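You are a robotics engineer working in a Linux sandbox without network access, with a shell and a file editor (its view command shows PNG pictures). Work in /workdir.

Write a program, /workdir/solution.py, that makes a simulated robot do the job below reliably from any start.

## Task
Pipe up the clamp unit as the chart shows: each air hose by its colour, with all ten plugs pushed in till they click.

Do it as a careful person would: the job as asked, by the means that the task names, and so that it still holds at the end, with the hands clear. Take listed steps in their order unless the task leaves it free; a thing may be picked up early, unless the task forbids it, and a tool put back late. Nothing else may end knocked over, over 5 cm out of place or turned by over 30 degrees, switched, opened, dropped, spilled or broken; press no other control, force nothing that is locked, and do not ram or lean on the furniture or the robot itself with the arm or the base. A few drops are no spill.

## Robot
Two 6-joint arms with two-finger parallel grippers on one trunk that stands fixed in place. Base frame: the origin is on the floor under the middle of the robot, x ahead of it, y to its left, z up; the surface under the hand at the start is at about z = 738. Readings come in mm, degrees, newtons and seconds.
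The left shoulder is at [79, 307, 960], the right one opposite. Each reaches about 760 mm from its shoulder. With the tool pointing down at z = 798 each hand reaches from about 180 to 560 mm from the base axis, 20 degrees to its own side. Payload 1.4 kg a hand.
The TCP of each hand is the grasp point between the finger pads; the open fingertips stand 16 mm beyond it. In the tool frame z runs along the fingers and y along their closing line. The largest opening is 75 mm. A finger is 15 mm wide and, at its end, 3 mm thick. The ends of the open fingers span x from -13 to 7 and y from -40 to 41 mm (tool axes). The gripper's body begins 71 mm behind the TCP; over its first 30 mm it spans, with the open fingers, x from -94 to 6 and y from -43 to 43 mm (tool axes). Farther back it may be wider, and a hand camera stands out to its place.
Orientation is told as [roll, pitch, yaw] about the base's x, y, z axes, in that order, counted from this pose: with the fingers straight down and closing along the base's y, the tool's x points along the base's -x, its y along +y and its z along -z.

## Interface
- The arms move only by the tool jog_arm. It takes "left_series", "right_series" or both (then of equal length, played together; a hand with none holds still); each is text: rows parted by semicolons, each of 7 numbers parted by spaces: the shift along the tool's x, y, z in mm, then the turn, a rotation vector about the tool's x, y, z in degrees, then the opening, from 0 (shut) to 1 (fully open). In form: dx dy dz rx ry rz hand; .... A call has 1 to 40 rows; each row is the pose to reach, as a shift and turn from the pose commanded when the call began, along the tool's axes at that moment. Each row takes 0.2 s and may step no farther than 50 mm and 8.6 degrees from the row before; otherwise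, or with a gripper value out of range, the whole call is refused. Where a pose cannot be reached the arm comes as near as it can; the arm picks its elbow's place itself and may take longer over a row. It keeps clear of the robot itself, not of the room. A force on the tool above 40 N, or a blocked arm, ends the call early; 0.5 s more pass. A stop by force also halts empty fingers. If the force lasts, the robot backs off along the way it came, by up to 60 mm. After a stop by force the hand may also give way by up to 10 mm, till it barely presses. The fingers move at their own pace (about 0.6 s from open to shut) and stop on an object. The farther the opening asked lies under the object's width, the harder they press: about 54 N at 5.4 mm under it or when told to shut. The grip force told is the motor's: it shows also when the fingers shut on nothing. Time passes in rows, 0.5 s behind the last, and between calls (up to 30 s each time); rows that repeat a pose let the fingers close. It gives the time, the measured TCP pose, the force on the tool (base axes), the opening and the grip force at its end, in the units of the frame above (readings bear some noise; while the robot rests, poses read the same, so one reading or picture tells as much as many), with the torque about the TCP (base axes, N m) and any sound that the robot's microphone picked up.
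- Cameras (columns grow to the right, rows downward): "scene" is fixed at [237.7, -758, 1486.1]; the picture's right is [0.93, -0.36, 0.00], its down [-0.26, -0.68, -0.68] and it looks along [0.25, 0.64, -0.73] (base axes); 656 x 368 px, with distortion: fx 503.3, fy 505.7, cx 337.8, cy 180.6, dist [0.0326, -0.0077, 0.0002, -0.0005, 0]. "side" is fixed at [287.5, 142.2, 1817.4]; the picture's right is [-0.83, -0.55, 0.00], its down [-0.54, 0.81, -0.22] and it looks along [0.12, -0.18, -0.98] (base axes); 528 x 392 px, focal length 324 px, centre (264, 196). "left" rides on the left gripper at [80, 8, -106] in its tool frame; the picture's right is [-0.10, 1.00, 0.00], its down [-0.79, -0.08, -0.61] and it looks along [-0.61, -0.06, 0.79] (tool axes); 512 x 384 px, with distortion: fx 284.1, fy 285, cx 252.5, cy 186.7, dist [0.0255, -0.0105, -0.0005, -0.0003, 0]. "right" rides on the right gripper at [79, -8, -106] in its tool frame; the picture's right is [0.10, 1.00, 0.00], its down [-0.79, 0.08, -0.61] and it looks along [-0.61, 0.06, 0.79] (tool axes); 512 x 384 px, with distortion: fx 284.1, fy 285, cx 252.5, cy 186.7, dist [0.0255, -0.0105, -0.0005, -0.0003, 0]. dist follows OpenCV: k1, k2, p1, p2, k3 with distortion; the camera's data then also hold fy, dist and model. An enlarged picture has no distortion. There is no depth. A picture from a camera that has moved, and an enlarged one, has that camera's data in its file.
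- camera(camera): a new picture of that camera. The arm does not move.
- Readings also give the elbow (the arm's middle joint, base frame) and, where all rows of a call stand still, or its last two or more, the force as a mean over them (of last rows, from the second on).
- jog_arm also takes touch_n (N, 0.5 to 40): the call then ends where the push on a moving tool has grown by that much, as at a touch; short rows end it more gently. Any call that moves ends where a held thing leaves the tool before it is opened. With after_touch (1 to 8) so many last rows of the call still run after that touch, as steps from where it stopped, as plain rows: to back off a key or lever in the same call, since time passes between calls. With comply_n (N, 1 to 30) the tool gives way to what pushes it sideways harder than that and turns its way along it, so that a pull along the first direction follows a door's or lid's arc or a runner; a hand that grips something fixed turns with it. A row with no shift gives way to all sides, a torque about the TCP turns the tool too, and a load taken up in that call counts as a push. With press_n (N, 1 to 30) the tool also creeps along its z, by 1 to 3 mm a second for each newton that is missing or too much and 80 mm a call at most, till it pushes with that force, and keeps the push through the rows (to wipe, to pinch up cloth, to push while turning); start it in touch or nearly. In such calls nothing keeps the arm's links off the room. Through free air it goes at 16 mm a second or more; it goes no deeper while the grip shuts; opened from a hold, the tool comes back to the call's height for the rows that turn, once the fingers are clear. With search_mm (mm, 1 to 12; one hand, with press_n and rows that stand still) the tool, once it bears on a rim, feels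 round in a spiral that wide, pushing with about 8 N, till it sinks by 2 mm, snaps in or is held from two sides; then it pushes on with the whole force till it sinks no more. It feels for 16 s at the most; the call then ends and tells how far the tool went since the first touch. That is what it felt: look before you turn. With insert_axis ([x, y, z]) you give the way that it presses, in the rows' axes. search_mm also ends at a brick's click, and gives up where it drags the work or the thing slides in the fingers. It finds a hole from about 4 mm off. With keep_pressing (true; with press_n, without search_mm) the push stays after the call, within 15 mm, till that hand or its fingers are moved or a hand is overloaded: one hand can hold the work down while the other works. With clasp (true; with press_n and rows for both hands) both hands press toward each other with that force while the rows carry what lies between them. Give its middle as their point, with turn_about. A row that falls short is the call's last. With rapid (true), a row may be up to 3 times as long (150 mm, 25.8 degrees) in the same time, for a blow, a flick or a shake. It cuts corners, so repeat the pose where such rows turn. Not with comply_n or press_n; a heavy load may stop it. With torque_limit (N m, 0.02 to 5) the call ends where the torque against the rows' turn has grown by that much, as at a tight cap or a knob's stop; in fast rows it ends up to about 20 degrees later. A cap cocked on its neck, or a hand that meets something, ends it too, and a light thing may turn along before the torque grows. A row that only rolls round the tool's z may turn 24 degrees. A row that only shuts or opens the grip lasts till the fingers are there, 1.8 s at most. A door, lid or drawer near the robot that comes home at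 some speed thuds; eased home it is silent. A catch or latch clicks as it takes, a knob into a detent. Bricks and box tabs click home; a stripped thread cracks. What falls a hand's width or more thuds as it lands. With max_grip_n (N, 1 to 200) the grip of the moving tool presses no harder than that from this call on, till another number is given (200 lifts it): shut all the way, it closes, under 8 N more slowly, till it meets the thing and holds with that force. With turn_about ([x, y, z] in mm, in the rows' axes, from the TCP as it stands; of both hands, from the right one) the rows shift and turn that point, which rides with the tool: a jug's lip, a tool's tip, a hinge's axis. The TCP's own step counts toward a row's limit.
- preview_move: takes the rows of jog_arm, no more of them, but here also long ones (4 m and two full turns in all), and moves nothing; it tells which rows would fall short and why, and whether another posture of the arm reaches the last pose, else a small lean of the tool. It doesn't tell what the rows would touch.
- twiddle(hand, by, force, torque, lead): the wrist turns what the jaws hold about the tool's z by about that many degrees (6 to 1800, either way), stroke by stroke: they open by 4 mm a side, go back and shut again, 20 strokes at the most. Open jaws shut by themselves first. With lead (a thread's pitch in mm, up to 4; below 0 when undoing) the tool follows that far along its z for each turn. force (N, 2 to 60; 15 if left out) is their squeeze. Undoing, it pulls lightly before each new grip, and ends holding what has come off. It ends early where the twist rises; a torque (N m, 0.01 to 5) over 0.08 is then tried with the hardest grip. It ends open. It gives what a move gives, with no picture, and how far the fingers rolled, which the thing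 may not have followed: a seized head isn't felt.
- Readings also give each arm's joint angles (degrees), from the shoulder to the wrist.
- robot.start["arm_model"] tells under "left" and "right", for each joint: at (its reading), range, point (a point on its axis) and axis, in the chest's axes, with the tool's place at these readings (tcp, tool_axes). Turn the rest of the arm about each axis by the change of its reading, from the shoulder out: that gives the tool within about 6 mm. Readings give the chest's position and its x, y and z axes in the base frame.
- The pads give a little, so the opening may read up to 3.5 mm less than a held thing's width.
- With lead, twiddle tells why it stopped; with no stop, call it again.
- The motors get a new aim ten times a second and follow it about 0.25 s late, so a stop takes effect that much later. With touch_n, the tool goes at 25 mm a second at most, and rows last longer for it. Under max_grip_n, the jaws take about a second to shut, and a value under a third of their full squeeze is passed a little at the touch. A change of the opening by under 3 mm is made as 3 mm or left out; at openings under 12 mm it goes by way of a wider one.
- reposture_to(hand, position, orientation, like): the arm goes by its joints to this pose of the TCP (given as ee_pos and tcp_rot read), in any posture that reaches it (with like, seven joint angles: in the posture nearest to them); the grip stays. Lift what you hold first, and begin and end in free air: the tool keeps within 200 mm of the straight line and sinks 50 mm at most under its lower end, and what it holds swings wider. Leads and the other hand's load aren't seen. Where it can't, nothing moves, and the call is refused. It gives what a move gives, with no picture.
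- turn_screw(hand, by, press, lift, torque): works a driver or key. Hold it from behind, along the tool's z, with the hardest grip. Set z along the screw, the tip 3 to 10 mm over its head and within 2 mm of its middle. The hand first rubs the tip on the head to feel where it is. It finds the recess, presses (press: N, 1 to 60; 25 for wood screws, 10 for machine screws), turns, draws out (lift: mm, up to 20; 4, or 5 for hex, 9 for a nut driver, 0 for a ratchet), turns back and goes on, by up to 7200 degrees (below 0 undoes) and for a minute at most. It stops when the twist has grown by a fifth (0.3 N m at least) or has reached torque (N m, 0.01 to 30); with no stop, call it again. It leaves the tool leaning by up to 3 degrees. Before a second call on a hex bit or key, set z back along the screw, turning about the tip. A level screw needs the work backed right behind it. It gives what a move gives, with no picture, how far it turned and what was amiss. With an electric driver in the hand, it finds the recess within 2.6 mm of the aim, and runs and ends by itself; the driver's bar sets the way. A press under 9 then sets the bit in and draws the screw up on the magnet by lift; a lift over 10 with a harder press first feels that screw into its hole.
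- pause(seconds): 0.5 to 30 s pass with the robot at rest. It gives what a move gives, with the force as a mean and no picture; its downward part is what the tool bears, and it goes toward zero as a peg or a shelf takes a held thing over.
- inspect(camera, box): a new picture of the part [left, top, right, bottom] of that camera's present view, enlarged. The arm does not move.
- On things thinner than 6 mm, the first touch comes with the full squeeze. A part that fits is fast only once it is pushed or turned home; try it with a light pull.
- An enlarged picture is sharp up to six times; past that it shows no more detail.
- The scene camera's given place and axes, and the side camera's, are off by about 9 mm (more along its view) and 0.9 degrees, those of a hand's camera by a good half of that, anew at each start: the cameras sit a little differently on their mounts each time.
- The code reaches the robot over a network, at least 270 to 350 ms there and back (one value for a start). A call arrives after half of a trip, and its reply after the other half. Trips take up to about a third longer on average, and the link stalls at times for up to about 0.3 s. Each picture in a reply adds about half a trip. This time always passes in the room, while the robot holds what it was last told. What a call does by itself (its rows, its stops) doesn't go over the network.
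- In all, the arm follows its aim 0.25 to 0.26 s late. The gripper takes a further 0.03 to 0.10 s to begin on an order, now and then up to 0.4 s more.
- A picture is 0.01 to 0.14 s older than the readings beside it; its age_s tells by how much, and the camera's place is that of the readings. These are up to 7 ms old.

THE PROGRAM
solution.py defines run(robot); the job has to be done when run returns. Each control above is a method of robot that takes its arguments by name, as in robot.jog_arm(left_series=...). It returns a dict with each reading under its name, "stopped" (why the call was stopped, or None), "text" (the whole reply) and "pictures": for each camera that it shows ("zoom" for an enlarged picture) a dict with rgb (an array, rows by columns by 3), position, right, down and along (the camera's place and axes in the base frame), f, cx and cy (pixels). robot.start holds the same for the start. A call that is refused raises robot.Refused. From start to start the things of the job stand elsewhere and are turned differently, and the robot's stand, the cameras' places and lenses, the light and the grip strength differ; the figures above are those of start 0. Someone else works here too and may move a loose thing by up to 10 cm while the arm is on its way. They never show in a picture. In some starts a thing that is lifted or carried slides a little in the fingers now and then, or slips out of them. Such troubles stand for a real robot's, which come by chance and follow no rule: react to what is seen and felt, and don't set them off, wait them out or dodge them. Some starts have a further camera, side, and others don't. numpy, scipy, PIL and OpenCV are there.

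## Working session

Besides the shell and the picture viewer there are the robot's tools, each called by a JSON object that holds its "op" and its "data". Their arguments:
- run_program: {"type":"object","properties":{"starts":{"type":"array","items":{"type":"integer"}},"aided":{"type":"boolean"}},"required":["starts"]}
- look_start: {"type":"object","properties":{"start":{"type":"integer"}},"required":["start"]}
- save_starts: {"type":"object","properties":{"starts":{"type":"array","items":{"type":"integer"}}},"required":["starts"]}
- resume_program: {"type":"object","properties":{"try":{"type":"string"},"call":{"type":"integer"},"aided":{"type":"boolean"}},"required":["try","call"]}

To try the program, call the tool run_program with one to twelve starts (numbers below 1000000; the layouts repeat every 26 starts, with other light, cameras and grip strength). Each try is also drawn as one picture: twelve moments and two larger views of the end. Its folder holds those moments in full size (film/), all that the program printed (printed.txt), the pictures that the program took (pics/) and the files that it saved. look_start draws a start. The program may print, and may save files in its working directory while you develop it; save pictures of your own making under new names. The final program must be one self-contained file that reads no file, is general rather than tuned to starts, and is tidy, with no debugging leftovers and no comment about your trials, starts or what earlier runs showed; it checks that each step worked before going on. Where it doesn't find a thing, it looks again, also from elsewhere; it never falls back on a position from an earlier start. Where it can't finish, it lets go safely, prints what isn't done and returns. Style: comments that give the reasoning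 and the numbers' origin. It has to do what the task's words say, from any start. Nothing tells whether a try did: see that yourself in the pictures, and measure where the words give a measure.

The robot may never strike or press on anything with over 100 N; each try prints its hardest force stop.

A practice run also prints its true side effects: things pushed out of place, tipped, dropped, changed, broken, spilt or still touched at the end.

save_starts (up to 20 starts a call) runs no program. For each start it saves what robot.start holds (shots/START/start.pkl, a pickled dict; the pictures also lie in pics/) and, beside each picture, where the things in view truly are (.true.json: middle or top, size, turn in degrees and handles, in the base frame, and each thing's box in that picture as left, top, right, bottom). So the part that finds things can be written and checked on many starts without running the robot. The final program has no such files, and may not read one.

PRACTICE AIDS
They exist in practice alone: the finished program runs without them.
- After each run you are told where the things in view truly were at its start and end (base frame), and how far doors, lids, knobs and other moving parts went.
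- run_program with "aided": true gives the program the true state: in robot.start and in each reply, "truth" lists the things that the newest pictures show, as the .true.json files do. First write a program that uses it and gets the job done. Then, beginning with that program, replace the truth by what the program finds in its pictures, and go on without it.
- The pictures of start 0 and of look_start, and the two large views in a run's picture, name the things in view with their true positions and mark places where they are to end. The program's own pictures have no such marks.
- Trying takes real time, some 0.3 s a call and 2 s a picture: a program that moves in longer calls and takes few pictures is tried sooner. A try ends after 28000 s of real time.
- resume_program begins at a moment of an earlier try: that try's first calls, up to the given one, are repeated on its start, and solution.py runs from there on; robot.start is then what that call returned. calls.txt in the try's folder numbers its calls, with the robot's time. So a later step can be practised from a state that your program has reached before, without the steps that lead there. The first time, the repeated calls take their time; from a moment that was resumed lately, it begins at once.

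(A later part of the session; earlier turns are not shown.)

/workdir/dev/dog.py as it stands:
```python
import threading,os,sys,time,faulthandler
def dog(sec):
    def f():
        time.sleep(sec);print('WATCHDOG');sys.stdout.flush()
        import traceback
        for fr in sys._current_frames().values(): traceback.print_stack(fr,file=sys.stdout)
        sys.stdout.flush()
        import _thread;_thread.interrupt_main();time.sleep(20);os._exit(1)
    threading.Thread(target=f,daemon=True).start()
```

```bash
cd /workdir; sed -n 1,400p src/h_job.py
```

```text
# ---------------------------------------------------------------------------
# The job.
# ---------------------------------------------------------------------------
# An arm waits folded up: over its own shoulder, swung outwards or swung inwards.
PARKINGS = np.array([[25, -50, 122, 80, 90, 0], [-80, -25, 112, 65, 90, 0], [25, -25, 112, 65, 90, 0]], float)
LOOKOUTS = np.array([(190, -170, 10), (190, 170, 10), (190, 0, 10), (120, 330, 10), (120, -330, 10), (0, 0, 10)], float)


def is_parked(arm):
    return abs(arm.q - PARKINGS).max(1).min() < 5


class Job:
    def __init__(self, robot):
        self.robot, self.sounds = robot, set()
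        self.arms = [Arm(robot, side, self.sounds) for side in ("left", "right")]
        self.fixed = [name for name in ("scene", "side") if name in robot.start["pictures"]]
        self.watchers = []                          # the fixed cameras, once posed in the unit's frame
        self.loose = {colour: [] for colour in CHART}
        self.curves = {}                            # of the hoses whose two ends are known
        self.burdens = {}                           # for each lying hose, those that lie on it
        self.seated = set()
        self.held = None                            # the plug in hand, in the tool frame
        self.tries = collections.Counter()          # steps since a plug last went in, by kind and colour
        self.setbacks = []                          # arm, place and side of what has gone wrong

    # ----- Moving about -----

    def ends(self, colour):
        return [seated_plug(colour, port) for port in CHART[colour] if port in self.seated] + self.loose[colour]

    def anchor(self, colour):
        """A port in which this hose already sits, or None."""
        return next((port for port in CHART[colour] if port in self.seated), None)

    def obstacles(self, arm, target=None):
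        """All that the arm should keep clear of, but for the plug that it is after or is setting in."""
        hard, arches, strangers, own = [], [], [], []
        for colour in CHART:
            ends, curve = self.ends(colour), self.curves.get(colour, np.zeros((0, 3)))
            soft = own if target is not None and target.colour == colour else strangers
            for plug in ends:
                if plug not in self.loose[colour]:  # next to a seated plug the hose hardly gives way
                    hard += [plug_balls(plug), as_balls(plug.at(HOSE_END + np.array([8, 18])), HOSE_RADIUS)]
                elif plug is not target:
                    soft.append(plug_balls(plug))
            if not self.anchor(colour):             # a lying hose sags between its plugs, or can be pressed down
                soft.append(as_balls(np.c_[curve[:, :2], np.maximum(curve[:, 2] - 5, HOSE_RADIUS)], HOSE_RADIUS))
            elif soft is own:
                curve = curve if target in ends else hose_curve(ends[0], target)
                soft.append(as_balls(curve[norm(curve - target.p) > 60], HOSE_RADIUS))
            else:                                   # the top of an arch is known to about 15 mm only
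                soft.append(np.c_[curve, np.interp(curve[:, 2], (70, 170), (HOSE_RADIUS + 1, 15))])
                arches += list(curve) if set(CHART[colour]) <= self.seated else []
        return Obstacles(arm, self.arms[arm is self.arms[0]], hard, arches, strangers, own,
                         target and self.anchor(target.colour), self.setbacks)

    def go(self, arm, q, load=None, extra_cost=None, pace=1.0):
        if is_parked(arm):
            arm.resync()                            # a stop of the other arm may have reset this one's command
        path = self.obstacles(arm).path(arm.q, q, max(arm.opening, arm.width), load, extra_cost)
        if not arm.move(path, pace):
            raise Caught("the %s arm was stopped on its way" % arm.side)

    def withdraw(self, arm):
        """Feel a way out from among the arches, in steps too short to pull hard at one."""
        for _ in range(5):
            obstacles, start = self.obstacles(arm), arm.pose()[0]
            hard, _, arches = obstacles.gaps(arm.q, arm.width)
            q, way = obstacles.step_out(arm.width) if hard < 3 or arches < 15 else (None, None)
            if q is None:
                return
            if not arm.move([q], 0.3) or norm(arm.pose()[0] - arm.model.tool(q)[0]) > 20:
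                self.setbacks.append((arm, start, way))

    def park(self, arm):
        """Fold the arm up where it hides least of the work from the fixed cameras."""
        x, y = grid(range(-30, 331, 40), range(-300, 301, 50))
        work = arm.model.origin + np.c_[x, y] @ arm.model.axes.T[:2]
        centres, radii = arm_balls(arm, PARKINGS, 0.0)
        hidden = 0.01 * np.arange(len(PARKINGS))
        for name in self.fixed:
            eye = self.robot.start["pictures"][name]["position"]
            hidden += (norm(np.cross((centres - eye)[:, None], unit(work - eye)[:, None])) < radii + 10).any(2).mean(1)
        if abs(arm.q - PARKINGS[hidden.argmin()]).max() > 5:
            self.withdraw(arm)
            self.go(arm, PARKINGS[hidden.argmin()])

    # ----- Finding the unit -----

    def pose_watchers(self):
        """Pose the fixed cameras on the unit's marks. The first also tells the arms roughly where the unit is."""
        for name in self.fixed:
            camera = Camera(self.robot, name)
            whole = camera.photo()
            posed = find_unit(whole, Calibration.MIDDLE[2])
            if posed is None:
                continue
            if not self.watchers:
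                for arm in self.arms:
                    arm.model.place_unit(whole, posed)
            camera.p, camera.R = posed.p, posed.R
            posed = (sight_marks(camera.photo(np.array([30, 0, BLOCK_TOP]), 380), 5) or [posed])[0]
            camera.p, camera.R = posed.p, posed.R
            self.watchers.append(camera)

    def search_unit(self, arm):
        """Look for the unit from high up: first where it is thought to be, then all over the table."""
        model = arm.model
        places = [np.array([30, -60 * arm.sign, BLOCK_TOP]), np.array([30, -170 * arm.sign, BLOCK_TOP])]
        places += [model.to_unit(model.MIDDLE + [x, -arm.sign * y, 0]) for y in (0, 250, -200) for x in (50, -70)]
        for place in places:
            q, sight = viewpoints(self.obstacles(arm), place, (340, 400, 460))
            if len(q) == 0:
                continue
            cost = angle_between(sight, -UP) + 0.2 * abs(q - arm.q).max(1) - 4 * count_marks(arm, q)
            with contextlib.suppress(Trouble):
                self.go(arm, q[cost.argmin()])
            view = arm.photo()
            in_base = view.moved(model.origin + model.axes @ view.p, model.axes @ view.R)
            posed = find_unit(in_base, model.MIDDLE[2])
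            sighting = posed and sight_marks(posed, 4)
            if sighting:
                for each in self.arms:
                    if each is arm or not (self.watchers or each.model.sightings):
                        each.model.place_unit(in_base, posed)
                model.add(arm.q, *sighting)
                return True
        return False

    def calibrate(self, arm):
        """View the unit from postures as unlike as can be, which tells the joints' errors apart."""
        if not self.search_unit(arm):
            return
        obstacles = self.obstacles(arm)
        options = np.vstack([viewpoints(obstacles, np.array([20, y, BLOCK_TOP]), (240, 310))[0] for y in (-100, 0, 100)])
        options = options[(obstacles.gaps(options, 10.0)[0] > 50) & (count_marks(arm, options) >= 9)]
        chosen = [arm.q]
        for _ in range(min(8, len(options))):
            apart = norm((options[:, None] - chosen) * [1.5, 1.5, 1.5, 1, 1, 0.6]).min(1)
            chosen.append(options[apart.argmax()])
        del chosen[0]
        while chosen:
            with contextlib.suppress(Trouble):      # wherever the arm has got to, the view is of use
                self.go(arm, chosen.pop(int(np.argmin(abs(np.array(chosen) - arm.q).max(1)))))
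            sighting = sight_marks(arm.photo(), 20)
            if sighting:
                arm.model.add(arm.q, *sighting)

    def prepare(self):
        for arm in self.arms:
            arm.opening = 0                         # shut fingers hide least of the picture
            self.park(arm)
        self.pose_watchers()
        for arm in sorted(self.arms, key=lambda arm: arm.sign * arm.model.origin[1]):
            self.calibrate(arm)
            self.park(arm)
        self.workers = [arm for arm in self.arms if len(arm.model.sightings) >= 4]

    # ----- Finding the plugs -----

    def missing(self, colours):
        return [colour for colour in colours if len(self.ends(colour)) < 2]

    def bend(self, colour):
        """Guess how the hose runs, if both its ends are known."""
        self.curves.pop(colour, None)
        if not self.missing([colour]):
            self.curves[colour] = hose_curve(*self.ends(colour))

    def note(self, plug):
        """Keep the best fits of this colour, one for each place."""
        if any(norm(plug.p - seated_plug(plug.colour, port).p) < 16 for port in self.seated):
            return
        kept = []
        for each in sorted(self.loose[plug.colour] + [plug], key=lambda each: -each.score):
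            if all(norm(each.p - better.p) > 40 for better in kept):
                kept.append(each)
        self.loose[plug.colour] = kept[:2 - len(self.seated & set(CHART[plug.colour]))]

    def measure(self, eye, plug, expected=True):
        """The plug as a new picture shows it. It has no score where the fit has merely hit on the hose's other plug."""
        view = eye.photo(plug.p, 80)
        found = measure(view, plug.colour, plug if expected else None) or Plug(plug.colour, plug.p, plug.R)
        for other in self.ends(plug.colour):
            if port_of(other) not in (None, port_of(plug)) and off_line(view, found, other) < 16:
                found.score *= found.score > 0.75 and norm(found.p - other.p) > 60
        return found

    def scan(self, eye, colours, place, span):
        """Spot plugs round this place, and measure each in an enlarged picture of its own."""
        wide = eye.photo(place, span)
        for colour in colours:
            for rough in spot_plugs(wide, colour, 5)[:3]:
                known = [plug for plug in self.ends(colour) if plug.score > 0.72 or port_of(plug)]
                if rough.score < 0.5 or any(off_line(wide, rough, plug) < 14 for plug in known):
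                    continue
                plug = self.measure(eye, rough, expected=False)
                if plug.score > 0.52:
                    self.note(plug)

    def seen_open(self, port):
        return any(is_open(watcher.photo(port_top(port), 70), port) for watcher in self.watchers[:1])

    def confirm(self, plug):
        """The plug as the fixed cameras now see it. If they do not, it may just be hidden: then it is kept in doubt."""
        if port_of(plug):
            return Plug(plug.colour, plug.p, plug.R, 1.0 - self.seen_open(port_of(plug)))
        for watcher in self.watchers:
            found = self.measure(watcher, plug)
            if found.score > 0.55:
                return plug if off_line(watcher, plug, found) < 5 and found.score < min(0.75, plug.score) else found
        return Plug(plug.colour, plug.p, plug.R, min(plug.score, 0.5))

    def doubtful(self, colours):
        return [colour for colour in colours
                if self.missing([colour]) or any(plug.score < 0.6 for plug in self.loose[colour])]

    def survey(self, wanted):
        """Bring plugs and hoses up to date by the fixed cameras. The hands help to look for the wanted colours."""
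        for colour in CHART:
            before, self.loose[colour] = self.loose[colour], []
            for plug in map(self.confirm, before):
                if plug.score > 0:                  # a mere guess has no score
                    self.note(plug)
        for place, watcher in itertools.product(LOOKOUTS[:5], self.watchers):
            if self.doubtful(CHART):
                self.scan(watcher, self.doubtful(CHART), place, 300)
        self.search(wanted)
        for colour in CHART:
            self.bend(colour)
        lying = [colour for colour in CHART if len(self.loose[colour]) == 2 and not self.standing(colour)]
        self.burdens = {colour: [] for colour in CHART}
        if lying and self.watchers:
            view = self.watchers[0].photo(np.vstack([self.curves[colour] for colour in lying]), 100)
            self.curves.update({colour: trace_hose(view, colour, self.curves[colour]) for colour in lying})
            for lower, upper in itertools.permutations(lying, 2):
                if lies_under(view, lower, *((*self.loose[each], self.curves[each]) for each in (lower, upper))):
                    self.burdens[lower].append(upper)

    def search(self, colours):
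        """Look for missing plugs with the hand cameras, from a new place each time."""
        used, known = [np.zeros(3)], [plug.at(150) * [1, 1, 0] for colour in self.missing(colours)
                                      for plug in self.ends(colour)]
        places = LOOKOUTS[np.argsort(norm(LOOKOUTS - [150, 0, 0] - known[0]))] if known else LOOKOUTS
        for place in [*places, *places[:3]]:
            if not self.missing(colours):
                break
            for arm in sorted(self.workers, key=lambda arm: norm(arm.model.shoulder() - place)):
                self.park(self.arms[arm is self.arms[0]])
                q, sight = viewpoints(self.obstacles(arm), place, (300, 380))
                if len(q):
                    eyes = arm.model.camera(q)[0]
                    repeat = np.maximum(0, 200 - norm(eyes[:, None] - used).min(1))
                    k = (abs(angle_between(sight, -UP) - 30) + 0.2 * abs(q - arm.q).max(1) + 0.4 * repeat).argmin()
                    used.append(eyes[k])
                    arm.opening = 0
                    self.go(arm, q[k])
                    self.scan(arm, self.doubtful(colours), place, 330)
                    break

    # ----- Taking a plug -----

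    def holds(self, colour, port, extra_cost=0):
        """The least cost of setting a plug into this port, and for each arm the holds, with what they cost beyond it."""
        holds, costs = [ideal_hold(colour, slant) for slant in SLANTS], []
        for arm in self.workers:
            obstacles = self.obstacles(arm, seated_plug(colour, port))
            # A hose is best begun by an arm that can set its free end down near the other port.
            far = max(0, norm(port_top(CHART[colour][0]) - arm.model.shoulder()) - 520) * (not obstacles.anchor)
            costs.append([setting(obstacles, hold, port) + extra_cost + far / 3 + abs(slant - 56) / 2
                          for slant, hold in zip(SLANTS, holds)])
        least = min(np.min(costs), 2 * IMPOSSIBLE)
        return least, {arm: list(zip(holds, np.array(each) - least)) for arm, each in zip(self.workers, costs)}

    def open_port(self, colour):
        """A hose begins at the manifold, for from there its free end comes to rest on the open table."""
        return next(port for port in CHART[colour][::-1] if port not in self.seated)

    def standing(self, colour):
        """Plugs that stand in a port without counting as home. No other end of their hose may be lifted."""
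        return [plug for plug in self.loose[colour] if port_of(plug)]

    def grasps(self, colour):
        port = self.open_port(colour)
        extra_cost = 0 if self.anchor(colour) else self.landings(colour)[1]
        for arm, holds in self.holds(colour, port, extra_cost)[1].items():
            for plug in self.standing(colour) or self.loose[colour]:
                yield Grasp(self.obstacles(arm, plug), plug, holds, port)

    def lanes(self, colour):
        """The least cost of the next port; places and axes for its plug; the costs of lying there and of going on."""
        port = self.open_port(colour)
        least, holds = self.holds(colour, port)
        surroundings = [self.obstacles(arm, seated_plug(colour, port)).without_own() for arm in self.workers]
        places, axes, crowded = lanes(surroundings[0])
        costs = [ease_of_taking(each, holds[each.arm], port, places, axes, crowded) for each in surroundings]
        return least, places, axes, crowded, np.min(costs, 0)

    def landings(self, colour):
        """The least cost of finishing a hose once it is begun. Then, for the hand on each of the SIDES of the first
        port, what it costs beyond that and the way in which the free end is best set down."""
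        port, then = self.open_port(colour), copy.copy(self)
        then.seated, then.loose = self.seated | {port}, {**self.loose, colour: []}
        least, places, _, crowded, costs = then.lanes(colour)
        ways = unit((places - port_top(port)) * [1, 1, 0])
        detour = angle_between(ways, port_top(then.open_port(colour)) - port_top(port))
        # The end comes down some 10 degrees off the aim, and from a bad place it can be shifted.
        costs = blur(np.minimum(costs, crowded + 150 + min(costs.min(), IMPOSSIBLE)), 2).ravel() + detour / 3
        # The hose runs between the fingers, which turn it at least 120 degrees away from the hand.
        costs = costs + np.maximum(0, 120 - angle_between(SIDES[:, None], ways)) ** 2 / 5
        return least + costs.min(), costs.min(1) - costs.min(), ways[costs.argmin(1)]

    def targets(self, colour, aside=False):
        """Places, axes and costs for laying down a held plug: so that the hose is easy to take, or else just aside."""
        _, places, axes, crowded, costs = self.lanes(colour)
        costs = np.minimum(costs, crowded + places[:, 0] / 4 + 300 * (not aside)) + 2 * crowded * aside
        best = np.argsort(costs)[:200]
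        places, axes, costs = places[best], axes[best], costs[best]
        if self.anchor(colour):
            return places, axes, costs
        # Either end may be the one that is easy to take, but the end that is not held comes to lie less exactly.
        return np.r_[places, places + SPAN * axes], np.r_[axes, -axes], np.r_[costs, costs + 30]

    def shifts(self, colour, aside=False):
        """Ways to lay the hose down afresh. A begun hose curves away from its plug, so it is taken nearer to that."""
        targets = self.targets(colour, aside)
        pinches = HOSE_PINCHES[:3] + PLUG_PINCHES if self.anchor(colour) else HOSE_PINCHES + PLUG_PINCHES[:1]
        for family in (pinches, BACK_PINCHES):
            shifts = [Shift(self.obstacles(arm, plug), plug, family, targets)
                      for arm in self.workers for plug in self.loose[colour]]
            yield from shifts
            if min(shift.cost for shift in shifts) < targets[2].min() + 50:
                break

    def rakes(self, colour):
        if len(self.loose[colour]) == 2:
            others = [self.curves[each] for each in CHART if each != colour and len(self.loose[each]) == 2]
            yield from (Rake(self.obstacles(arm, self.loose[colour][0]).without_own(), colour, self.curves[colour], others) for arm in self.workers)

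    def options(self, colour):
        """Kinds of step that get on with this hose: for each a cost, and the steps, which are planned only if need be."""
        def shifting(each):
            return (30 if self.anchor(each) else 60) + 120 * len(self.burdens[each]) + 60 * self.tries[Shift, each]

        if self.anchor(colour) and not self.standing(colour):
            yield 480 - 70 * (self.tries[Shift, colour] + self.tries[Grasp, colour]), [Restart(colour)]
        if self.loose[colour]:
            yield 250 * len(self.burdens[colour]), self.grasps(colour)
        if self.loose[colour] and not self.standing(colour):
            yield shifting(colour), self.shifts(colour)
            yield shifting(colour) + 90, self.rakes(colour)
        for upper in self.burdens[colour]:
            yield shifting(upper) + 20, self.shifts(upper, aside=True)

    @functools.cache
    def crowding(self, colour, done):
        """The least cost of getting at all the open ports, if this hose comes next after those that are done."""
        then = copy.copy(self)
        then.seated = {port for each in done for port in CHART[each]}
        then.loose = {each: [] for each in CHART}
        then.curves = {each: hose_curve(*then.ends(each)) for each in done}
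        later, extra_cost, _ = then.landings(colour)
        cost = then.holds(colour, then.open_port(colour), extra_cost)[0] + later
        done |= {colour}
        return cost + min((self.crowding(each, done) for each in CHART if each not in done), default=0)

    def choose(self):
        """The cheapest next step. A begun hose is finished first; a new one should not wall in other ports."""
        done = frozenset(colour for colour in CHART if set(CHART[colour]) <= self.seated)
        ranks = {colour: 0 if self.anchor(colour) or self.standing(colour) else 500 + 3 * self.crowding(colour, done)
                 for colour in CHART if colour not in done}
        kinds = [(rank + cost, steps) for colour, rank in ranks.items() for cost, steps in self.options(colour)]
        least, best = np.inf, None
        for cost, steps in sorted(kinds, key=lambda kind: kind[0]):
            for step in steps if cost < least else ():
                if step.cost < IMPOSSIBLE and cost + step.cost < least:
                    least, best = cost + step.cost, step
        return best

    def fetch(self, rake):
        arm = rake.arm
        self.park(self.arms[arm is self.arms[0]])
        arm.opening = 0
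        self.go(arm, rake.q[0])
        # Some 2 N keep the fingertips on the table, however the soft arm hangs.
        stroke = rake.q[1:-1] + push_lead(arm, rake.q[1:-1], GRIP_POINT, -2 * UP)
        if not (arm.move(stroke[:1], 0.2) and arm.move([*stroke[1:], rake.q[-1]], 0.25)):
            raise Trouble("the %s arm was stopped while it drew the %s hose" % (arm.side, rake.colour))

    def look_closely(self, arm, plug):
        """Measure a loose plug anew with the hand's camera. If it is gone, look round for it."""
        found = self.measure(arm, plug)
        if found.score < 0.48:
            if not port_of(plug):
                self.loose[plug.colour].remove(plug)
                self.scan(arm, [plug.colour], plug.p, 260)
                self.bend(plug.colour)
            raise Trouble("the %s plug is not seen where it was" % plug.colour)
        moved = norm(found.at(HOSE_END) - plug.at(HOSE_END)) > 15
```

```bash
cd /workdir; sed -n 401,800p src/h_job.py
```

```text
        plug.p, plug.R, plug.score = found.p, found.R, found.score
        if moved or self.anchor(plug.colour):
            self.bend(plug.colour)

    def approach(self, grasp):
        """Bring the open hand near the plug. Gives the grasp as planned anew from there."""
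        arm, plug = grasp.arm, grasp.plug
        self.park(self.arms[arm is self.arms[0]])
        arm.opening = grasp.opening
        for _ in range(3):
            self.go(arm, grasp.above)
            self.look_closely(arm, plug)
            grasp = Grasp(self.obstacles(arm, plug), plug, grasp.holds, grasp.port, arm.q)
            if grasp.cost > IMPOSSIBLE:
                raise Trouble("the %s plug cannot be taken as it lies" % plug.colour)
            arm.opening = grasp.opening
            if abs(grasp.above - arm.q).max() < 12 and norm(arm.model.tool(grasp.above)[0] - arm.pose()[0]) < 14:
                break
        arm.move([grasp.q + 0.4 * (grasp.above - grasp.q)], 0.15)
        return grasp

    def take(self, grasp):
        """Steer the fingers round the plug, or round the hose behind it, by eye, and shut them."""
        arm, plug, axes = grasp.arm, grasp.plug, grasp.arm.model.tool(grasp.q)[1]
        pinch = grip_height(grasp.hold) > NECK
        # The depth between the pads matters most; across them, the fingers centre the plug.
        gauges = block_diag((axes @ grasp.hold.R).T / np.c_[[1.5, 3, 2 if grasp.port else 4]], np.eye(3) / 3)
        for tries in range(8):
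            self.look_closely(arm, plug)
            p, R = arm.pose()
            if lies_flat(plug):
                plug.R = frame_round(plug.axis * [1, 1, 0], plug.R[:, 0])
            spot = (plug.at(grip_height(grasp.hold)) - p) @ R
            miss = np.r_[R @ (spot - grasp.spot), turn_vector(axes @ R.T)]
            flees = norm(plug.p - grasp.place) > 12                     # the hand pushes it along: now or never
            if abs(gauges[:3] @ miss).max() < (3 if flees else 1 + tries / 4):
                break
            if flees or norm(miss[:3]) > 35 or tries == 7:
                raise Trouble("the fingers do not get round the %s plug" % plug.colour)
            if abs(spot[1]) > 6.5:                  # a finger would come down on it, so first line up from outside
                miss[:3] += 14 * way_out(axes)
            arm.steer(grasp.spot, miss, gauges)
        # Fingers that stand on the table have to follow it down as they shut. A hose is not to be crushed.
        lead = push_lead(arm, arm.q, GRIP_POINT, -1.5 * UP) * (grasp.grounded or pinch and lies_flat(plug))
        arm.grip(0, lead, max_grip_n=20 if pinch else 200)
        self.held = grasp.hold
        if pinch and arm.width < 1.5:
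            raise Trouble("the fingers have missed the %s hose" % plug.colour)
        if not pinch:
            self.check_hold(arm)

    def peeling(self, arm, q):
        """Postures on the arc that lifts a hose from q on, until it hangs free or, if begun, passes over the arches."""
        obstacles = self.obstacles(arm)
        p, R = arm.model.tool(q)
        along = R @ self.held.axis * [1, 1, 0]
        if self.anchor(self.held.colour):
            return [obstacles.nearly(p + on * along + up * UP, R, self.strain) for on, up in ((10, 50), (100, 140))]
        return [obstacles.nearly(p + on * along + up * UP, R) for on, up in ((5, 80), (45, 190), (110, 300))]

    def lay_down(self, arm, q):
        """Bring the held end of a hose down to this posture, so that the hose comes to lie straight."""
        held, way = self.held, self.peeling(arm, q)[::-1]
        self.go(arm, way[0], plug_balls(held), self.strain, 0.4)
        if not arm.move([*way[1:], q], 0.3) or arm.pose()[0][2] > arm.model.tool(q)[0][2] + 30:
            raise Trouble("the %s hose could not be laid down" % held.colour)
        plug = held.out_of(*arm.pose())
        self.loose[held.colour] = [Plug(held.colour, plug.p, plug.R)]

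    def put_down(self, grasp, targets):
        """Lay the hose in hand at the best of the targets that the arm gets to, or else back where it was taken."""
        arm = grasp.arm
        for _ in range(3):
            cost, q = laying(self.obstacles(arm, grasp.plug), grasp, self.held, *targets)
            if cost > IMPOSSIBLE:
                break
            try:
                return self.lay_down(arm, q)
            except Caught:
                raise
            except Trouble as trouble:
                print(trouble)
                plug = self.held.out_of(*arm.model.tool(q))
                self.setbacks += 2 * [(arm, plug.p, plug.R[:, 0])]
        return self.lay_down(arm, grasp.q + 0.1 * (grasp.above - grasp.q))

    def pull_out(self, arm):
        """Draw the held plug out of the port in which it may stand, no harder than it takes."""
        if port_of(self.held.out_of(*arm.pose())):
            self.lift(arm, 50)
        for k, force in enumerate(range(10, 35, 4)):
            if not port_of(self.held.out_of(*arm.pose())):
                return
            self.press(arm, -force, 0.4 * (-1) ** k)
        self.press(arm, 0)
        raise Caught("the %s plug sticks in its port" % self.held.colour)

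    def raise_hose(self, arm, high):
        """Lift what has been taken: a little, or clear of all other hoses."""
        colour = self.held.colour
        self.pull_out(arm)
        self.loose[colour] = []
        self.bend(colour)
        way = self.peeling(arm, arm.q)
        for part in (way[:1], way[1:])[:1 + high]:  # held fast, the hand pulls with a newton for some 6 mm
            if not arm.move(part, 0.3) or norm(arm.pose()[0] - arm.model.tool(part[-1])[0]) > 33:
                raise Caught("the %s hose does not come up" % colour)
        if arm.width < 1.5:
            raise Trouble("the fingers have lost the %s hose" % colour)

    def strain(self, places, axes):
        """A cost for tool poses on the way, which keeps a begun hose slack and a hanging one clear of the unit."""
        hold = self.held
        plugs, directions, anchor = places + axes @ hold.p, axes @ hold.axis, self.anchor(hold.colour)
        cost = 30 * np.minimum(0, directions[..., 2]) ** 2
        if anchor:
            way = seated_plug(hold.colour, anchor).at(HOSE_END + 30) - plugs - (HOSE_END + 30) * directions
            apart = angle_between(np.cross(directions, -axes[..., 2]), np.cross(directions, way))
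            return cost + np.maximum(0, norm(way) - 180) ** 2 / 50 + np.maximum(0, berth(hold) + 15 - apart) ** 2 / 50
        end = plugs + hanging_end(directions)       # from an upright plug it might swing round to any side
        return (cost + np.maximum(0, 25 - angle_between(directions, UP)) / 2
                + (np.maximum(0, 135 - end[..., 0]) ** 2 + np.maximum(0, 10 - end[..., 2]) ** 2) / 500)

    def lift(self, arm, height):
        p, R = arm.pose()
        q = arm.model.joints(p + height * UP, R)
        if not in_range(q, 1):                      # at the end of its reach the shoulder alone has to do
            q = arm.q + np.eye(6)[1] * height / arm.sweeps(GRIP_POINT)[1, 2]
        arm.move([q], 0.25)

    def check_hold(self, arm, ahead=0.0):
        """Measure the plug in the fingers anew. Gives the picture, which also shows that many mm ahead of its tip."""
        def prior(p, axis):
            return np.concatenate([(p - held.p) / [4, 2, 4], (axis - held.axis) / [0.2, 0.04, 0.2]], -1)

        held = self.held
        if not 12 < arm.width < 19:
            raise Trouble("the fingers do not hold the %s plug: they are %.1f mm apart" % (held.colour, arm.width))
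        view = arm.photo(held.out_of(*arm.pose()).at(-4 - ahead / 2), 48 + ahead)
        found = refit(view.moved(arm.model.camera_place, arm.model.camera_axes), held, prior)
        if found.score > min(0.55, max(0.4, held.score - 0.1)):         # else a hose hangs in front of the camera
            self.held = found
        return view

    # ----- Setting it in -----

    def choose_side(self, grasp, extra_cost):
        """Which of the SIDES of the port the hand is to lie on, for the plug as it is held."""
        held, port = self.held, grasp.port
        obstacles = self.obstacles(grasp.arm, seated_plug(held.colour, port))
        wound = winding(obstacles, held, (grasp.place, grasp.axis, grasp.side), (port_top(port), UP, SIDES))
        cost = np.where(wound < IMPOSSIBLE, setting(obstacles, held, port) + wound + extra_cost, np.inf)
        if np.isinf(cost.min()) or ((FINGER_CORNERS - held.p) @ held.axis).min() < COLLAR:
            raise Trouble("the %s plug cannot be set in as it is held" % held.colour)
        return cost.argmin()

    def carry(self, arm, port, side, way):
        """Bring the held plug over the port. If a way is given, the free end is first set down that way from it."""
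        held, foot = self.held, port_top(port) * [1, 1, 0]
        over = arm.model.joints(*tool_for(held, seated_plug(held.colour, port).p + 45 * UP, UP, side))
        keep_low = functools.partial(lifting, held)
        if way is not None:
            # The end has to bear on the table before the plug is turned upright, or the hose would swing round.
            obstacles = self.obstacles(arm, seated_plug(held.colour, port))
            low = leaning(obstacles, held, foot + 135 * way - 135 * UP, way, over)
            high = leaning(obstacles, held, foot + (LANDING - 20) * way + 10 * UP, way, low)
            self.go(arm, high, plug_balls(held), self.strain, 0.35)
            self.go(arm, low, plug_balls(held), keep_low, 0.35)
            self.loose[held.colour] = [Plug(held.colour, foot + LANDING * way + 22 * UP, frame_round(UP - way, UP))]
        self.go(arm, over, plug_balls(held), self.strain if self.anchor(held.colour) else keep_low, 0.35)
        if norm(arm.pose()[0] - arm.model.tool(over)[0]) > 30:
            raise Trouble("the %s hose holds the hand back" % held.colour)

    def sight_port(self, arm, port):
        """Measure plug and port in one picture. Gives the way from the tip to the port's mouth."""
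        gap = self.held.out_of(*arm.pose()).at(TIP)[2] - PORT_TOP
        mouth, found = find_port(self.check_hold(arm, max(gap + 14, 4)), port_top(port))
        return (mouth if found > 0.35 else port_top(port)) - self.held.out_of(*arm.pose()).at(TIP)

    def aim(self, arm, port, offset):
        """Steer the arc on which the shoulder lowers the tip through the port's mouth, with the plug upright.

        Gives the shoulder's turn that puts the tip 3 mm deep."""
        for tries in range(9):
            miss = self.sight_port(arm, port) + offset
            miss = np.r_[miss, np.degrees(np.cross(arm.pose()[1] @ self.held.axis, UP))]
            fall = arm.sweeps(self.held.at(TIP))[1]
            off_arc = np.eye(6) - np.outer(fall / fall[2], np.eye(6)[2])
            gauges = np.vstack([off_arc[:2] / 0.6, off_arc[3:5] / 1.5, np.eye(6)[2] / 5])
            errors = norm((gauges[:4] @ miss).reshape(2, 2)) / [1, 1.3]
            if errors.max() < 1 + (tries / 6) ** 2 and -20 < miss[2] < -1:
                return (miss[2] - 3) / fall[2]
            if tries > 2 and norm(miss[:3] + 6 * UP) > 14:
                break
            arm.steer(self.held.at(TIP), miss + 6 * fall / fall[2], gauges)
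        raise Trouble("something keeps the %s plug from port %s" % (self.held.colour, port))

    def enter(self, arm, port, side):
        """Set the nipple into the port. One joint alone lowers it, whose arc friction cannot bend."""
        self.check_hold(arm)
        for ahead, aside in ((0, 0), (0, 0), (1.3, 0), (-1.3, 0), (0, 1), (0, -1), (2.5, 0), (-2.5, 0)):
            hover = arm.model.joints(*tool_for(self.held, port_top(port) + (9 - TIP) * UP, UP, side))
            if not in_range(hover, 0.5) or abs(hover - arm.q).max() > 30:
                raise Trouble("the %s plug has turned too far in the fingers" % self.held.colour)
            arm.move([hover], 0.15)
            drop = self.aim(arm, port, ahead * side + aside * np.cross(UP, side) - 0.7 * UP)
            arm.creep(np.eye(6)[1] * drop, free=False)
            self.press(arm, 4)
            miss = self.sight_port(arm, port)
            if miss[2] > 2 and norm(miss[:2]) < 4:
                return
        raise Trouble("the %s plug did not find port %s" % (self.held.colour, port))

    def press(self, arm, force, rock=0.0):
        """Bear down on the plug with this force, as straight as the room allows, and rock it sideways (in N m)."""
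        for askance in np.linspace(0, 0.2, 9):
            lead, room = bear_down(arm, arm.q, self.held, force, askance)
            if room > 3:
                break
        _, R, _, axes = forward(arm.sign, arm.q)
        sway = rock * axes @ unit(R[:, 2] * [1, 1, 0]) / STIFFNESS
        commands = arm.q + lead + np.outer(np.linspace(-1, 1, 7 if rock else 4), sway)
        excess = overreach(arm, arm.q, commands).max()
        if excess > 1.4 or room < -2:
            return False
        if excess < 1:
            return arm.play(arm.spaced(commands, 0.4))
        return arm.play(arm.spaced([commands[-2], arm.q + 0.8 * lead / excess]))    # too short to count as blocked

    def push(self, arm, port):
        """Push ever harder until the plug snaps in, then ease off so that the arm does not spring.

        Friction in the wrist can hold the plug askew, so that it binds: a stubborn one is rocked."""
        self.sounds.discard("snap")
        for k, force in enumerate((8, 12, 16, 19, 21, 23, 25, 27, 29, 31, 34)):
            if "snap" in self.sounds or not self.press(arm, force, 0.4 * (-1) ** k * (force > 20)):
                break
        for share in (0.35, 0.1, 0):
            self.press(arm, share * force)
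        depth = self.sight_port(arm, port)[2]       # 13 mm when it is home; the latch takes the last three
        if depth < (9.5 if "snap" in self.sounds else 12):
            raise Trouble("the %s plug did not click in port %s" % (self.held.colour, port))

    def set_in(self, grasp):
        """Take the held plug to its port and push it home, from another side if need be."""
        arm, colour, port = grasp.arm, grasp.colour, grasp.port
        _, extra_cost, ways = (0, 0, None) if self.anchor(colour) else self.landings(colour)
        self.choose_side(grasp, extra_cost)         # a hold that is of no use is best given up before the lift
        self.raise_hose(arm, high=ways is not None)
        for _ in range(3):
            self.check_hold(arm)
            k = self.choose_side(grasp, extra_cost)
            try:
                self.carry(arm, port, SIDES[k], None if ways is None or self.loose[colour] else ways[k])
                self.enter(arm, port, SIDES[k])
                self.push(arm, port)
                self.seated.add(port)
                return
            except Trouble as trouble:
                self.setbacks.append((arm, port_top(port), SIDES[k]))
                if isinstance(trouble, Caught):
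                    raise
                print(trouble)
                self.pull_out(arm)
        raise Trouble("the %s plug does not go into port %s" % (colour, port))

    def let_go(self, arm):
        """Open the fingers and draw them off the plug."""
        arm.grip(max(arm.opening, arm.width + 15))
        p, R = arm.pose()
        ways = unit(np.array([-R[:, 2] + 0.3 * UP, way_out(R), UP]))
        q = arm.model.joints(p + 45 * ways, np.tile(R, (3, 1, 1)))
        cost = self.obstacles(arm).unease(q, OPENING) + [0, 10, 40]
        if np.isfinite(cost.min()):
            arm.move([q[cost.argmin()]], 0.3)

    def handle(self, grasp, targets=None):
        """Take a hose and set its plug in. If it has no port to go to, or fails to, lay it down for a better start."""
        arm, colour, attempt = grasp.arm, grasp.colour, (grasp.arm, grasp.place, grasp.side)
        try:
            grasp = self.approach(grasp)
            self.take(grasp)
            if grasp.port:
                self.set_in(grasp)
            else:
                self.raise_hose(arm, high=True)
                self.put_down(grasp, targets)
        except Trouble as trouble:
            print(trouble)
            self.setbacks.append(attempt)
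            lifted = self.held and arm.width > 1.5 and grasp.plug not in self.loose[colour]
            if lifted and grasp.port and not isinstance(trouble, Caught):
                self.loose[colour] = []
                self.put_down(grasp, self.targets(colour))
        finally:
            if self.held and port_of(self.held.out_of(*arm.pose())):
                self.note(self.held.out_of(*arm.pose()))
            self.held = None
            self.bend(colour)
            self.let_go(arm)

    def step(self, option):
        colour = option.colour
        self.tries[type(option), colour] += 1
        if isinstance(option, Grasp):
            print("taking the %s hose to port %s with the %s arm" % (colour, option.port, option.arm.side))
            self.handle(option)
        elif isinstance(option, Shift):
            print("shifting the %s hose with the %s arm" % (colour, option.arm.side))
            self.handle(option.grasp, option.targets)
        elif isinstance(option, Rake):
            print("drawing the %s hose nearer with the %s arm" % (colour, option.arm.side))
            self.setbacks.append((option.arm, option.place, option.side))   # counts if the hose stays put
            self.fetch(option)
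        else:
            print("beginning the %s hose afresh" % colour)
            self.strike_off(colour, self.anchor(colour))

    def strike_off(self, colour, port):
        """From now on this plug counts as a loose one that stands in its port."""
        self.seated.remove(port)
        self.loose[colour].append(seated_plug(colour, port))
        self.tries.clear()

    def check_seats(self):
        """Strike off each port that the fixed camera sees empty, or whose plug it sees standing high."""
        for colour, watcher in itertools.product(CHART, self.watchers[:1]):
            for port in self.seated & set(CHART[colour]):
                view = watcher.photo(port_top(port) + 10 * UP, 70)
                if is_open(view, port) or stands_high(view, seated_plug(colour, port)):
                    print("the %s plug has come out of port %s" % (colour, port))
                    self.strike_off(colour, port)

    def work(self):
        """Look, choose and act, until all plugs are in or 24 rounds in a row have got no farther."""
        self.prepare()
        wanted, most, idle = list(CHART), 0, 0
        while idle < 24:
            try:
                for arm in self.arms:
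                    self.park(arm)
                if "pop" in self.sounds or len(self.seated) == len(PORTS):
                    self.sounds.clear()
                    self.check_seats()
                if len(self.seated) == len(PORTS):
                    return
                self.survey(wanted)
                option = self.choose()
                wanted = [option.colour] if option else list(CHART)
                if option is None:
                    idle += 3
                    raise Trouble("no plug is found within reach")
                self.step(option)
            except Trouble as trouble:
                print(trouble)
            idle += 1
            if len(self.seated) > most:
                most, idle = len(self.seated), 0
                self.tries.clear()

    def finish(self):
        for arm in self.arms:
            try:
                self.park(arm)
            except Trouble as trouble:
                print(trouble)
        left = ["%s into %s" % (colour, port) for colour in CHART for port in CHART[colour] if port not in self.seated]
        print("not done: " + ", ".join(left) if left else "all ten plugs have clicked in")


def run(robot):
    job = Job(robot)
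    try:
        job.work()
    except Trouble as trouble:
        print(trouble)
    finally:
        job.finish()
```

```bash
cd /workdir; cat dev/harness.py; cat build.py; cat dev/films.py; cat dev/tr.sh
```

```text
"""Wraps the robot: logs calls, pictures and truth for offline work."""
import pickle,time,traceback,sys,numpy as np,copy,cv2
import core
from core import *
from dog import dog
np.set_printoptions(precision=1,suppress=True,linewidth=200)
PH=[];CALLS=[];STATE={'t':0,'n':0,'truth':None,'tag':'','job':None}
LOG=open('trace.txt','w',buffering=1)
def log(*a):print('%3d %5.0f'%(STATE['n'],STATE['t']),*a,file=LOG)
def both(*a):log('##',*a)
core.print=both
class Wrap:
    def __init__(s,r):s.r=r;s.start=r.start;s.Refused=r.Refused
    def __getattr__(s,n):
        f=getattr(s.r,n)
        def g(**k):
            if time.time()>STATE['end']:raise KeyboardInterrupt('time is up')
            STATE['n']+=1
            try:o=f(**k)
            except s.r.Refused as e:both('  !REFUSED',n,str(e)[:200]);raise
            STATE['t']=o.get('time_s',STATE['t'])
            STATE['last']=o
            if o.get('pictures'):STATE['truth']=o.get('truth')
            x={a:b for a,b in o.items() if (a in('stopped','heard') or 'out of reach' in a) and b}
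            if x:(log if x=={'heard':'snap'} else both)('  !call %d %s'%(STATE['n'],n),str(x)[:260])
            return o
        return g
def caller():
    f=sys._getframe(2);n=[]
    while f and len(n)<3:
        if f.f_code.co_filename.endswith('core.py') and f.f_code.co_name!='photo':n.append(f.f_code.co_name)
        f=f.f_back
    return '<'.join(n)
def hook(obj,name):
    def deco(g):
        f=getattr(obj,name)
        setattr(obj,name,lambda *a,**k:g(f,*a,**k))
    return deco
@hook(core.Camera,'photo')
def _(f,cam,*a,**k):
    v=f(cam,*a,**k);d=dict(view=View(None,v.f,v.centre,v.p,v.R),side=cam.name,truth=STATE['truth'],call=STATE['n'],t=STATE['t'],tag=STATE['tag'] or caller(),fits=[])
    for arm in STATE['job'].arms:
        if arm.side==cam.name:d.update(q=arm.q.copy(),cmd=arm.command.copy(),tool=arm.pose(),x=arm.model.x.copy(),width=arm.width,force=arm.force)
    PH.append(d);return v
@hook(core.Job,'__init__')
def _(f,job,*a):STATE['job']=job;f(job,*a)
@hook(core,'fine_fit')
def _(f,view,plug,*a,**k):
    o=f(view,plug,*a,**k);PH[-1]['fits'].append(('plug',view.p,view.R,o.p.copy(),o.R.copy(),o.score,o.colour));return o
@hook(core,'find_port')
def _(f,view,e,*a):
    o=f(view,e,*a);PH[-1]['fits'].append(('port',view.p,view.R,o[0],np.eye(3),o[1],''));STATE['found']=o[1];return o
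def tilt(p):return 'p%s tilt %.0f az %.0f s%.2f'%(p.p,angle_between(p.axis,UP),np.degrees(np.arctan2(-p.axis[1],-p.axis[0])),p.score)
@hook(core.Job,'check_hold')
def _(f,job,arm,*a):
    o=f(job,arm,*a);h=job.held;log('   hold #%d'%(len(PH)-1),(h.at(GRIP_HEIGHT)-GRIP_POINT)@frame_round(h.axis,-UP),'slant %.1f y %.1f s%.2f w%.1f'%(np.degrees(np.arctan2(-h.axis[0],-h.axis[2])),np.degrees(h.axis[1]),h.score,arm.width));return o
@hook(core.Job,'sight_port')
def _(f,job,arm,port,*a):
    o=f(job,arm,port,*a);p,R=arm.pose();w=job.held.out_of(p,R);m=o+w.at(TIP);B=frame_round(UP,R[:,2])
    log('   port',(m-port_top(port))@B,'f%.2f TIP'%STATE['found'],(w.at(TIP)-m)@B,'lean',np.degrees(w.axis@B)[:2],'F',arm.force@arm.model.axes@B);return o
@hook(core,'measure')
def _(f,view,*a,**k):
    n=len(PH[-1]['fits']);o=f(view,*a,**k)
    if o:PH[-1]['fits'][n:]=[('plug',view.p,view.R,o.p.copy(),o.R.copy(),o.score,o.colour)]
    return o
@hook(core,'stands_high')
def _(f,view,plug):
    o=f(view,plug);log('   seat',plug.colour,o,[((x[3]-plug.p).round(1).tolist(),round(x[5],2)) for x in PH[-1]['fits']]);return o
@hook(core.Job,'go')
def _(f,job,arm,*a,**k):
    o=f(job,arm,*a,**k)
    if sys._getframe(2).f_code.co_name in('carry',):snap(job,'carry')
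    return o
@hook(core.Job,'let_go')
def _(f,job,*a):
    snap(job,'letgo');return f(job,*a)
@hook(core.Job,'look_closely')
def _(f,job,arm,plug,*a):
    o=f(job,arm,plug,*a);log('   look #%d'%(len(PH)-1),tilt(plug),'in tool',(lambda h:(h.at(GRIP_HEIGHT)-GRIP_POINT)@frame_round(h.axis,-UP))(plug.into(*arm.pose())));return o
@hook(core.Arm,'play')
def _(f,arm,c,*a,**k):
    o=f(arm,c,*a,**k);CALLS.append(dict(n=STATE['n'],side=arm.side,cmd=np.array(c),q=arm.q.copy(),F=arm.force,tag=caller()))
    return o
@hook(core.Job,'press')
def _(f,job,arm,force,*a):
    o=f(job,arm,force,*a);w=job.held.out_of(*arm.pose());log('   press %.0f'%force,o,'F',arm.force,'tip z %.1f lean %.1f'%(w.at(TIP)[2]-PORT_TOP,angle_between(w.axis,UP)));return o
@hook(core.Job,'take')
def _(f,job,*a):
    snap(job,'take');return f(job,*a)
@hook(core.Arm,'creep')
def _(f,arm,t,*a,**k):
    q=arm.q+t;o=f(arm,t,*a,**k);log('   creep',t,'err',arm.pose()[0]-arm.model.tool(q)[0]);return o
@hook(core.Arm,'move')
def _(f,arm,w,*a,**k):
    o=f(arm,w,*a,**k);log('   move',caller(),len(w),arm.side[0],arm.q.round(),arm.pose()[0].round(),'err',arm.pose()[0]-arm.model.tool(w[-1])[0]);return o
@hook(core.Job,'survey')
def _(f,job,cs,*a,**k):
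    f(job,cs,*a,**k)
    for c in cs:log(' survey',c,[tilt(p) for p in job.loose[c]])
@hook(core.Job,'choose')
def _(f,job,*a):
    snap(job,'choose');STATE.setdefault('jobs',[]).append(freeze(job));o=f(job,*a);g=getattr(o,'grasp',o)
    hasattr(g,'q') and log(' choose cost %.0f/%.0f op %.0f'%(o.cost,g.cost,getattr(g,'opening',0)),getattr(g,'spot',''),g.q.reshape(-1,6)[:2][-1].round(),g.place.round(),getattr(g,'hold',None) and 'sl %.0f h %.0f'%(np.degrees(np.arctan2(-g.hold.axis[0],-g.hold.axis[2])),grip_height(g.hold)),{k:v for k,v in job.burdens.items() if v});return o
@hook(core.Job,'raise_hose')
def _(f,job,*a,**k):
    f(job,*a,**k);snap(job,'raised')
@hook(core.Job,'carry')
def _(f,job,arm,port,side,l):
    o=f(job,arm,port,side,l)
    az=lambda v:np.degrees(np.arctan2(v[1],v[0]))
    log(' carried',port,'side %.0f'%az(side),l is not None and 'aim %.0f'%az(l));return o
@hook(core.Job,'lay_down')
def _(f,job,arm,q):
    log(' lay',tilt(job.held.out_of(*arm.model.tool(q))));return f(job,arm,q)
def snap(job,tag):
    if job.watchers and STATE.get('film',1):STATE['tag']='film '+tag;job.watchers[0].photo(np.array([110,0,60.]),480);STATE['tag']=''
def freeze(job):
    d={k:copy.deepcopy(v) for k,v in job.__dict__.items() if k not in('robot','arms','watchers','workers','setbacks')};d['setbacks']=[]
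    d['n']=STATE['n'];d['armstate']=[(a.side,a.q.copy(),a in getattr(job,'workers',[])) for a in job.arms];return d
def guard(robot,f,sec):
    dog(sec+150);STATE['end']=time.time()+sec;t0=time.process_time();t1=time.time();keep={}
    try:f(Wrap(robot),keep)
    except BaseException:both(traceback.format_exc()[-900:] if time.time()<STATE['end'] else 'TIME UP');print(traceback.format_exc()[-80:].strip())
    job=STATE['job']
    for a in job.arms:
        keep[a.side]=a.model;a.model.sightings=[(s[0],None,*s[2:4]) for s in a.model.sightings]
    keep['jobs']=STATE.get('jobs',[])+[freeze(job)];keep['calls']=CALLS
    for p in PH:p['view'].rgb=None
    pickle.dump((PH,keep),open('log.pkl','wb'))
    print('seated %d sim %.0f cpu %.0f real %.0f pics %d'%(len(job.seated),STATE['t'],time.process_time()-t0,time.time()-t1,len(PH)))

def revive(robot,run,call):
    ph,K=pickle.load(open('/workdir/runs/%s/log.pkl'%run,'rb'))
    STATE['n']=call;robot.start.setdefault('pictures',{});job=core.Job(robot)
    d=[j for j in K['jobs'] if j['n']<=call+1][-1]
    job.__dict__.update({k:v for k,v in d.items() if k not in('sounds','n','armstate')})
    for a in job.arms:
        a.model=K[a.side]
        if a.width<20:a.opening=0
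    job.workers=[a for a,x in zip(job.arms,d['armstate']) if x[2]]
    for name in('scene','side'):
        v=[p['view'] for p in ph if p['side']==name and 'pose_watchers' not in p['tag']]
        if v:c=core.Camera(robot,name);c.p,c.R=v[-1].p,v[-1].R;job.watchers.append(c)
    return job
import glob
open('/workdir/dev/core.py','w').write(''.join(open(f).read() for f in sorted(glob.glob('/workdir/src/?_*.py'))).rstrip()+'\n')
from util import *
# films.py NNN W start:calls[:tagprefix] ...  calls = a,b,c (first picture at/after each) or a-b (all between)
ims=[];W=int(sys.argv[2])
for a in sys.argv[3:]:
    s,cs,*t=a.split(':');run='%s_start%s'%(sys.argv[1],s);PH,K=load(run)
    I=[i for i,p in enumerate(PH) if p['tag'].startswith(t[0] if t else 'film') and 'file' in p]
    if '-' in cs:lo,hi=map(int,cs.split('-'));J=[i for i in I if lo<=PH[i]['call']<=hi]
    else:J=[next((i for i in I if PH[i]['call']>=int(c)),I[-1]) for c in cs.split(',')]
    ims+=[shown(run,PH,i,W/cv2.imread(PH[i]['file']).shape[1]) for i in J]
h=max(i.shape[0] for i in ims)
sheet([cv2.copyMakeBorder(i,0,h-i.shape[0],0,0,0) for i in ims],min(len(ims),1560//W))
#!/bin/bash
# tr.sh RUN start from to [exclude-regex]
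awk -v a=$3 -v b=$4 '$1>=a && $1<=b' /workdir/runs/$1_start$2/trace.txt | grep -v "${5:-XXXX}" | sed 's/  */ /g; s/\. / /g; s/\.\]/]/g; s/\[ /[/g' | cut -c1-${W:-170}
```

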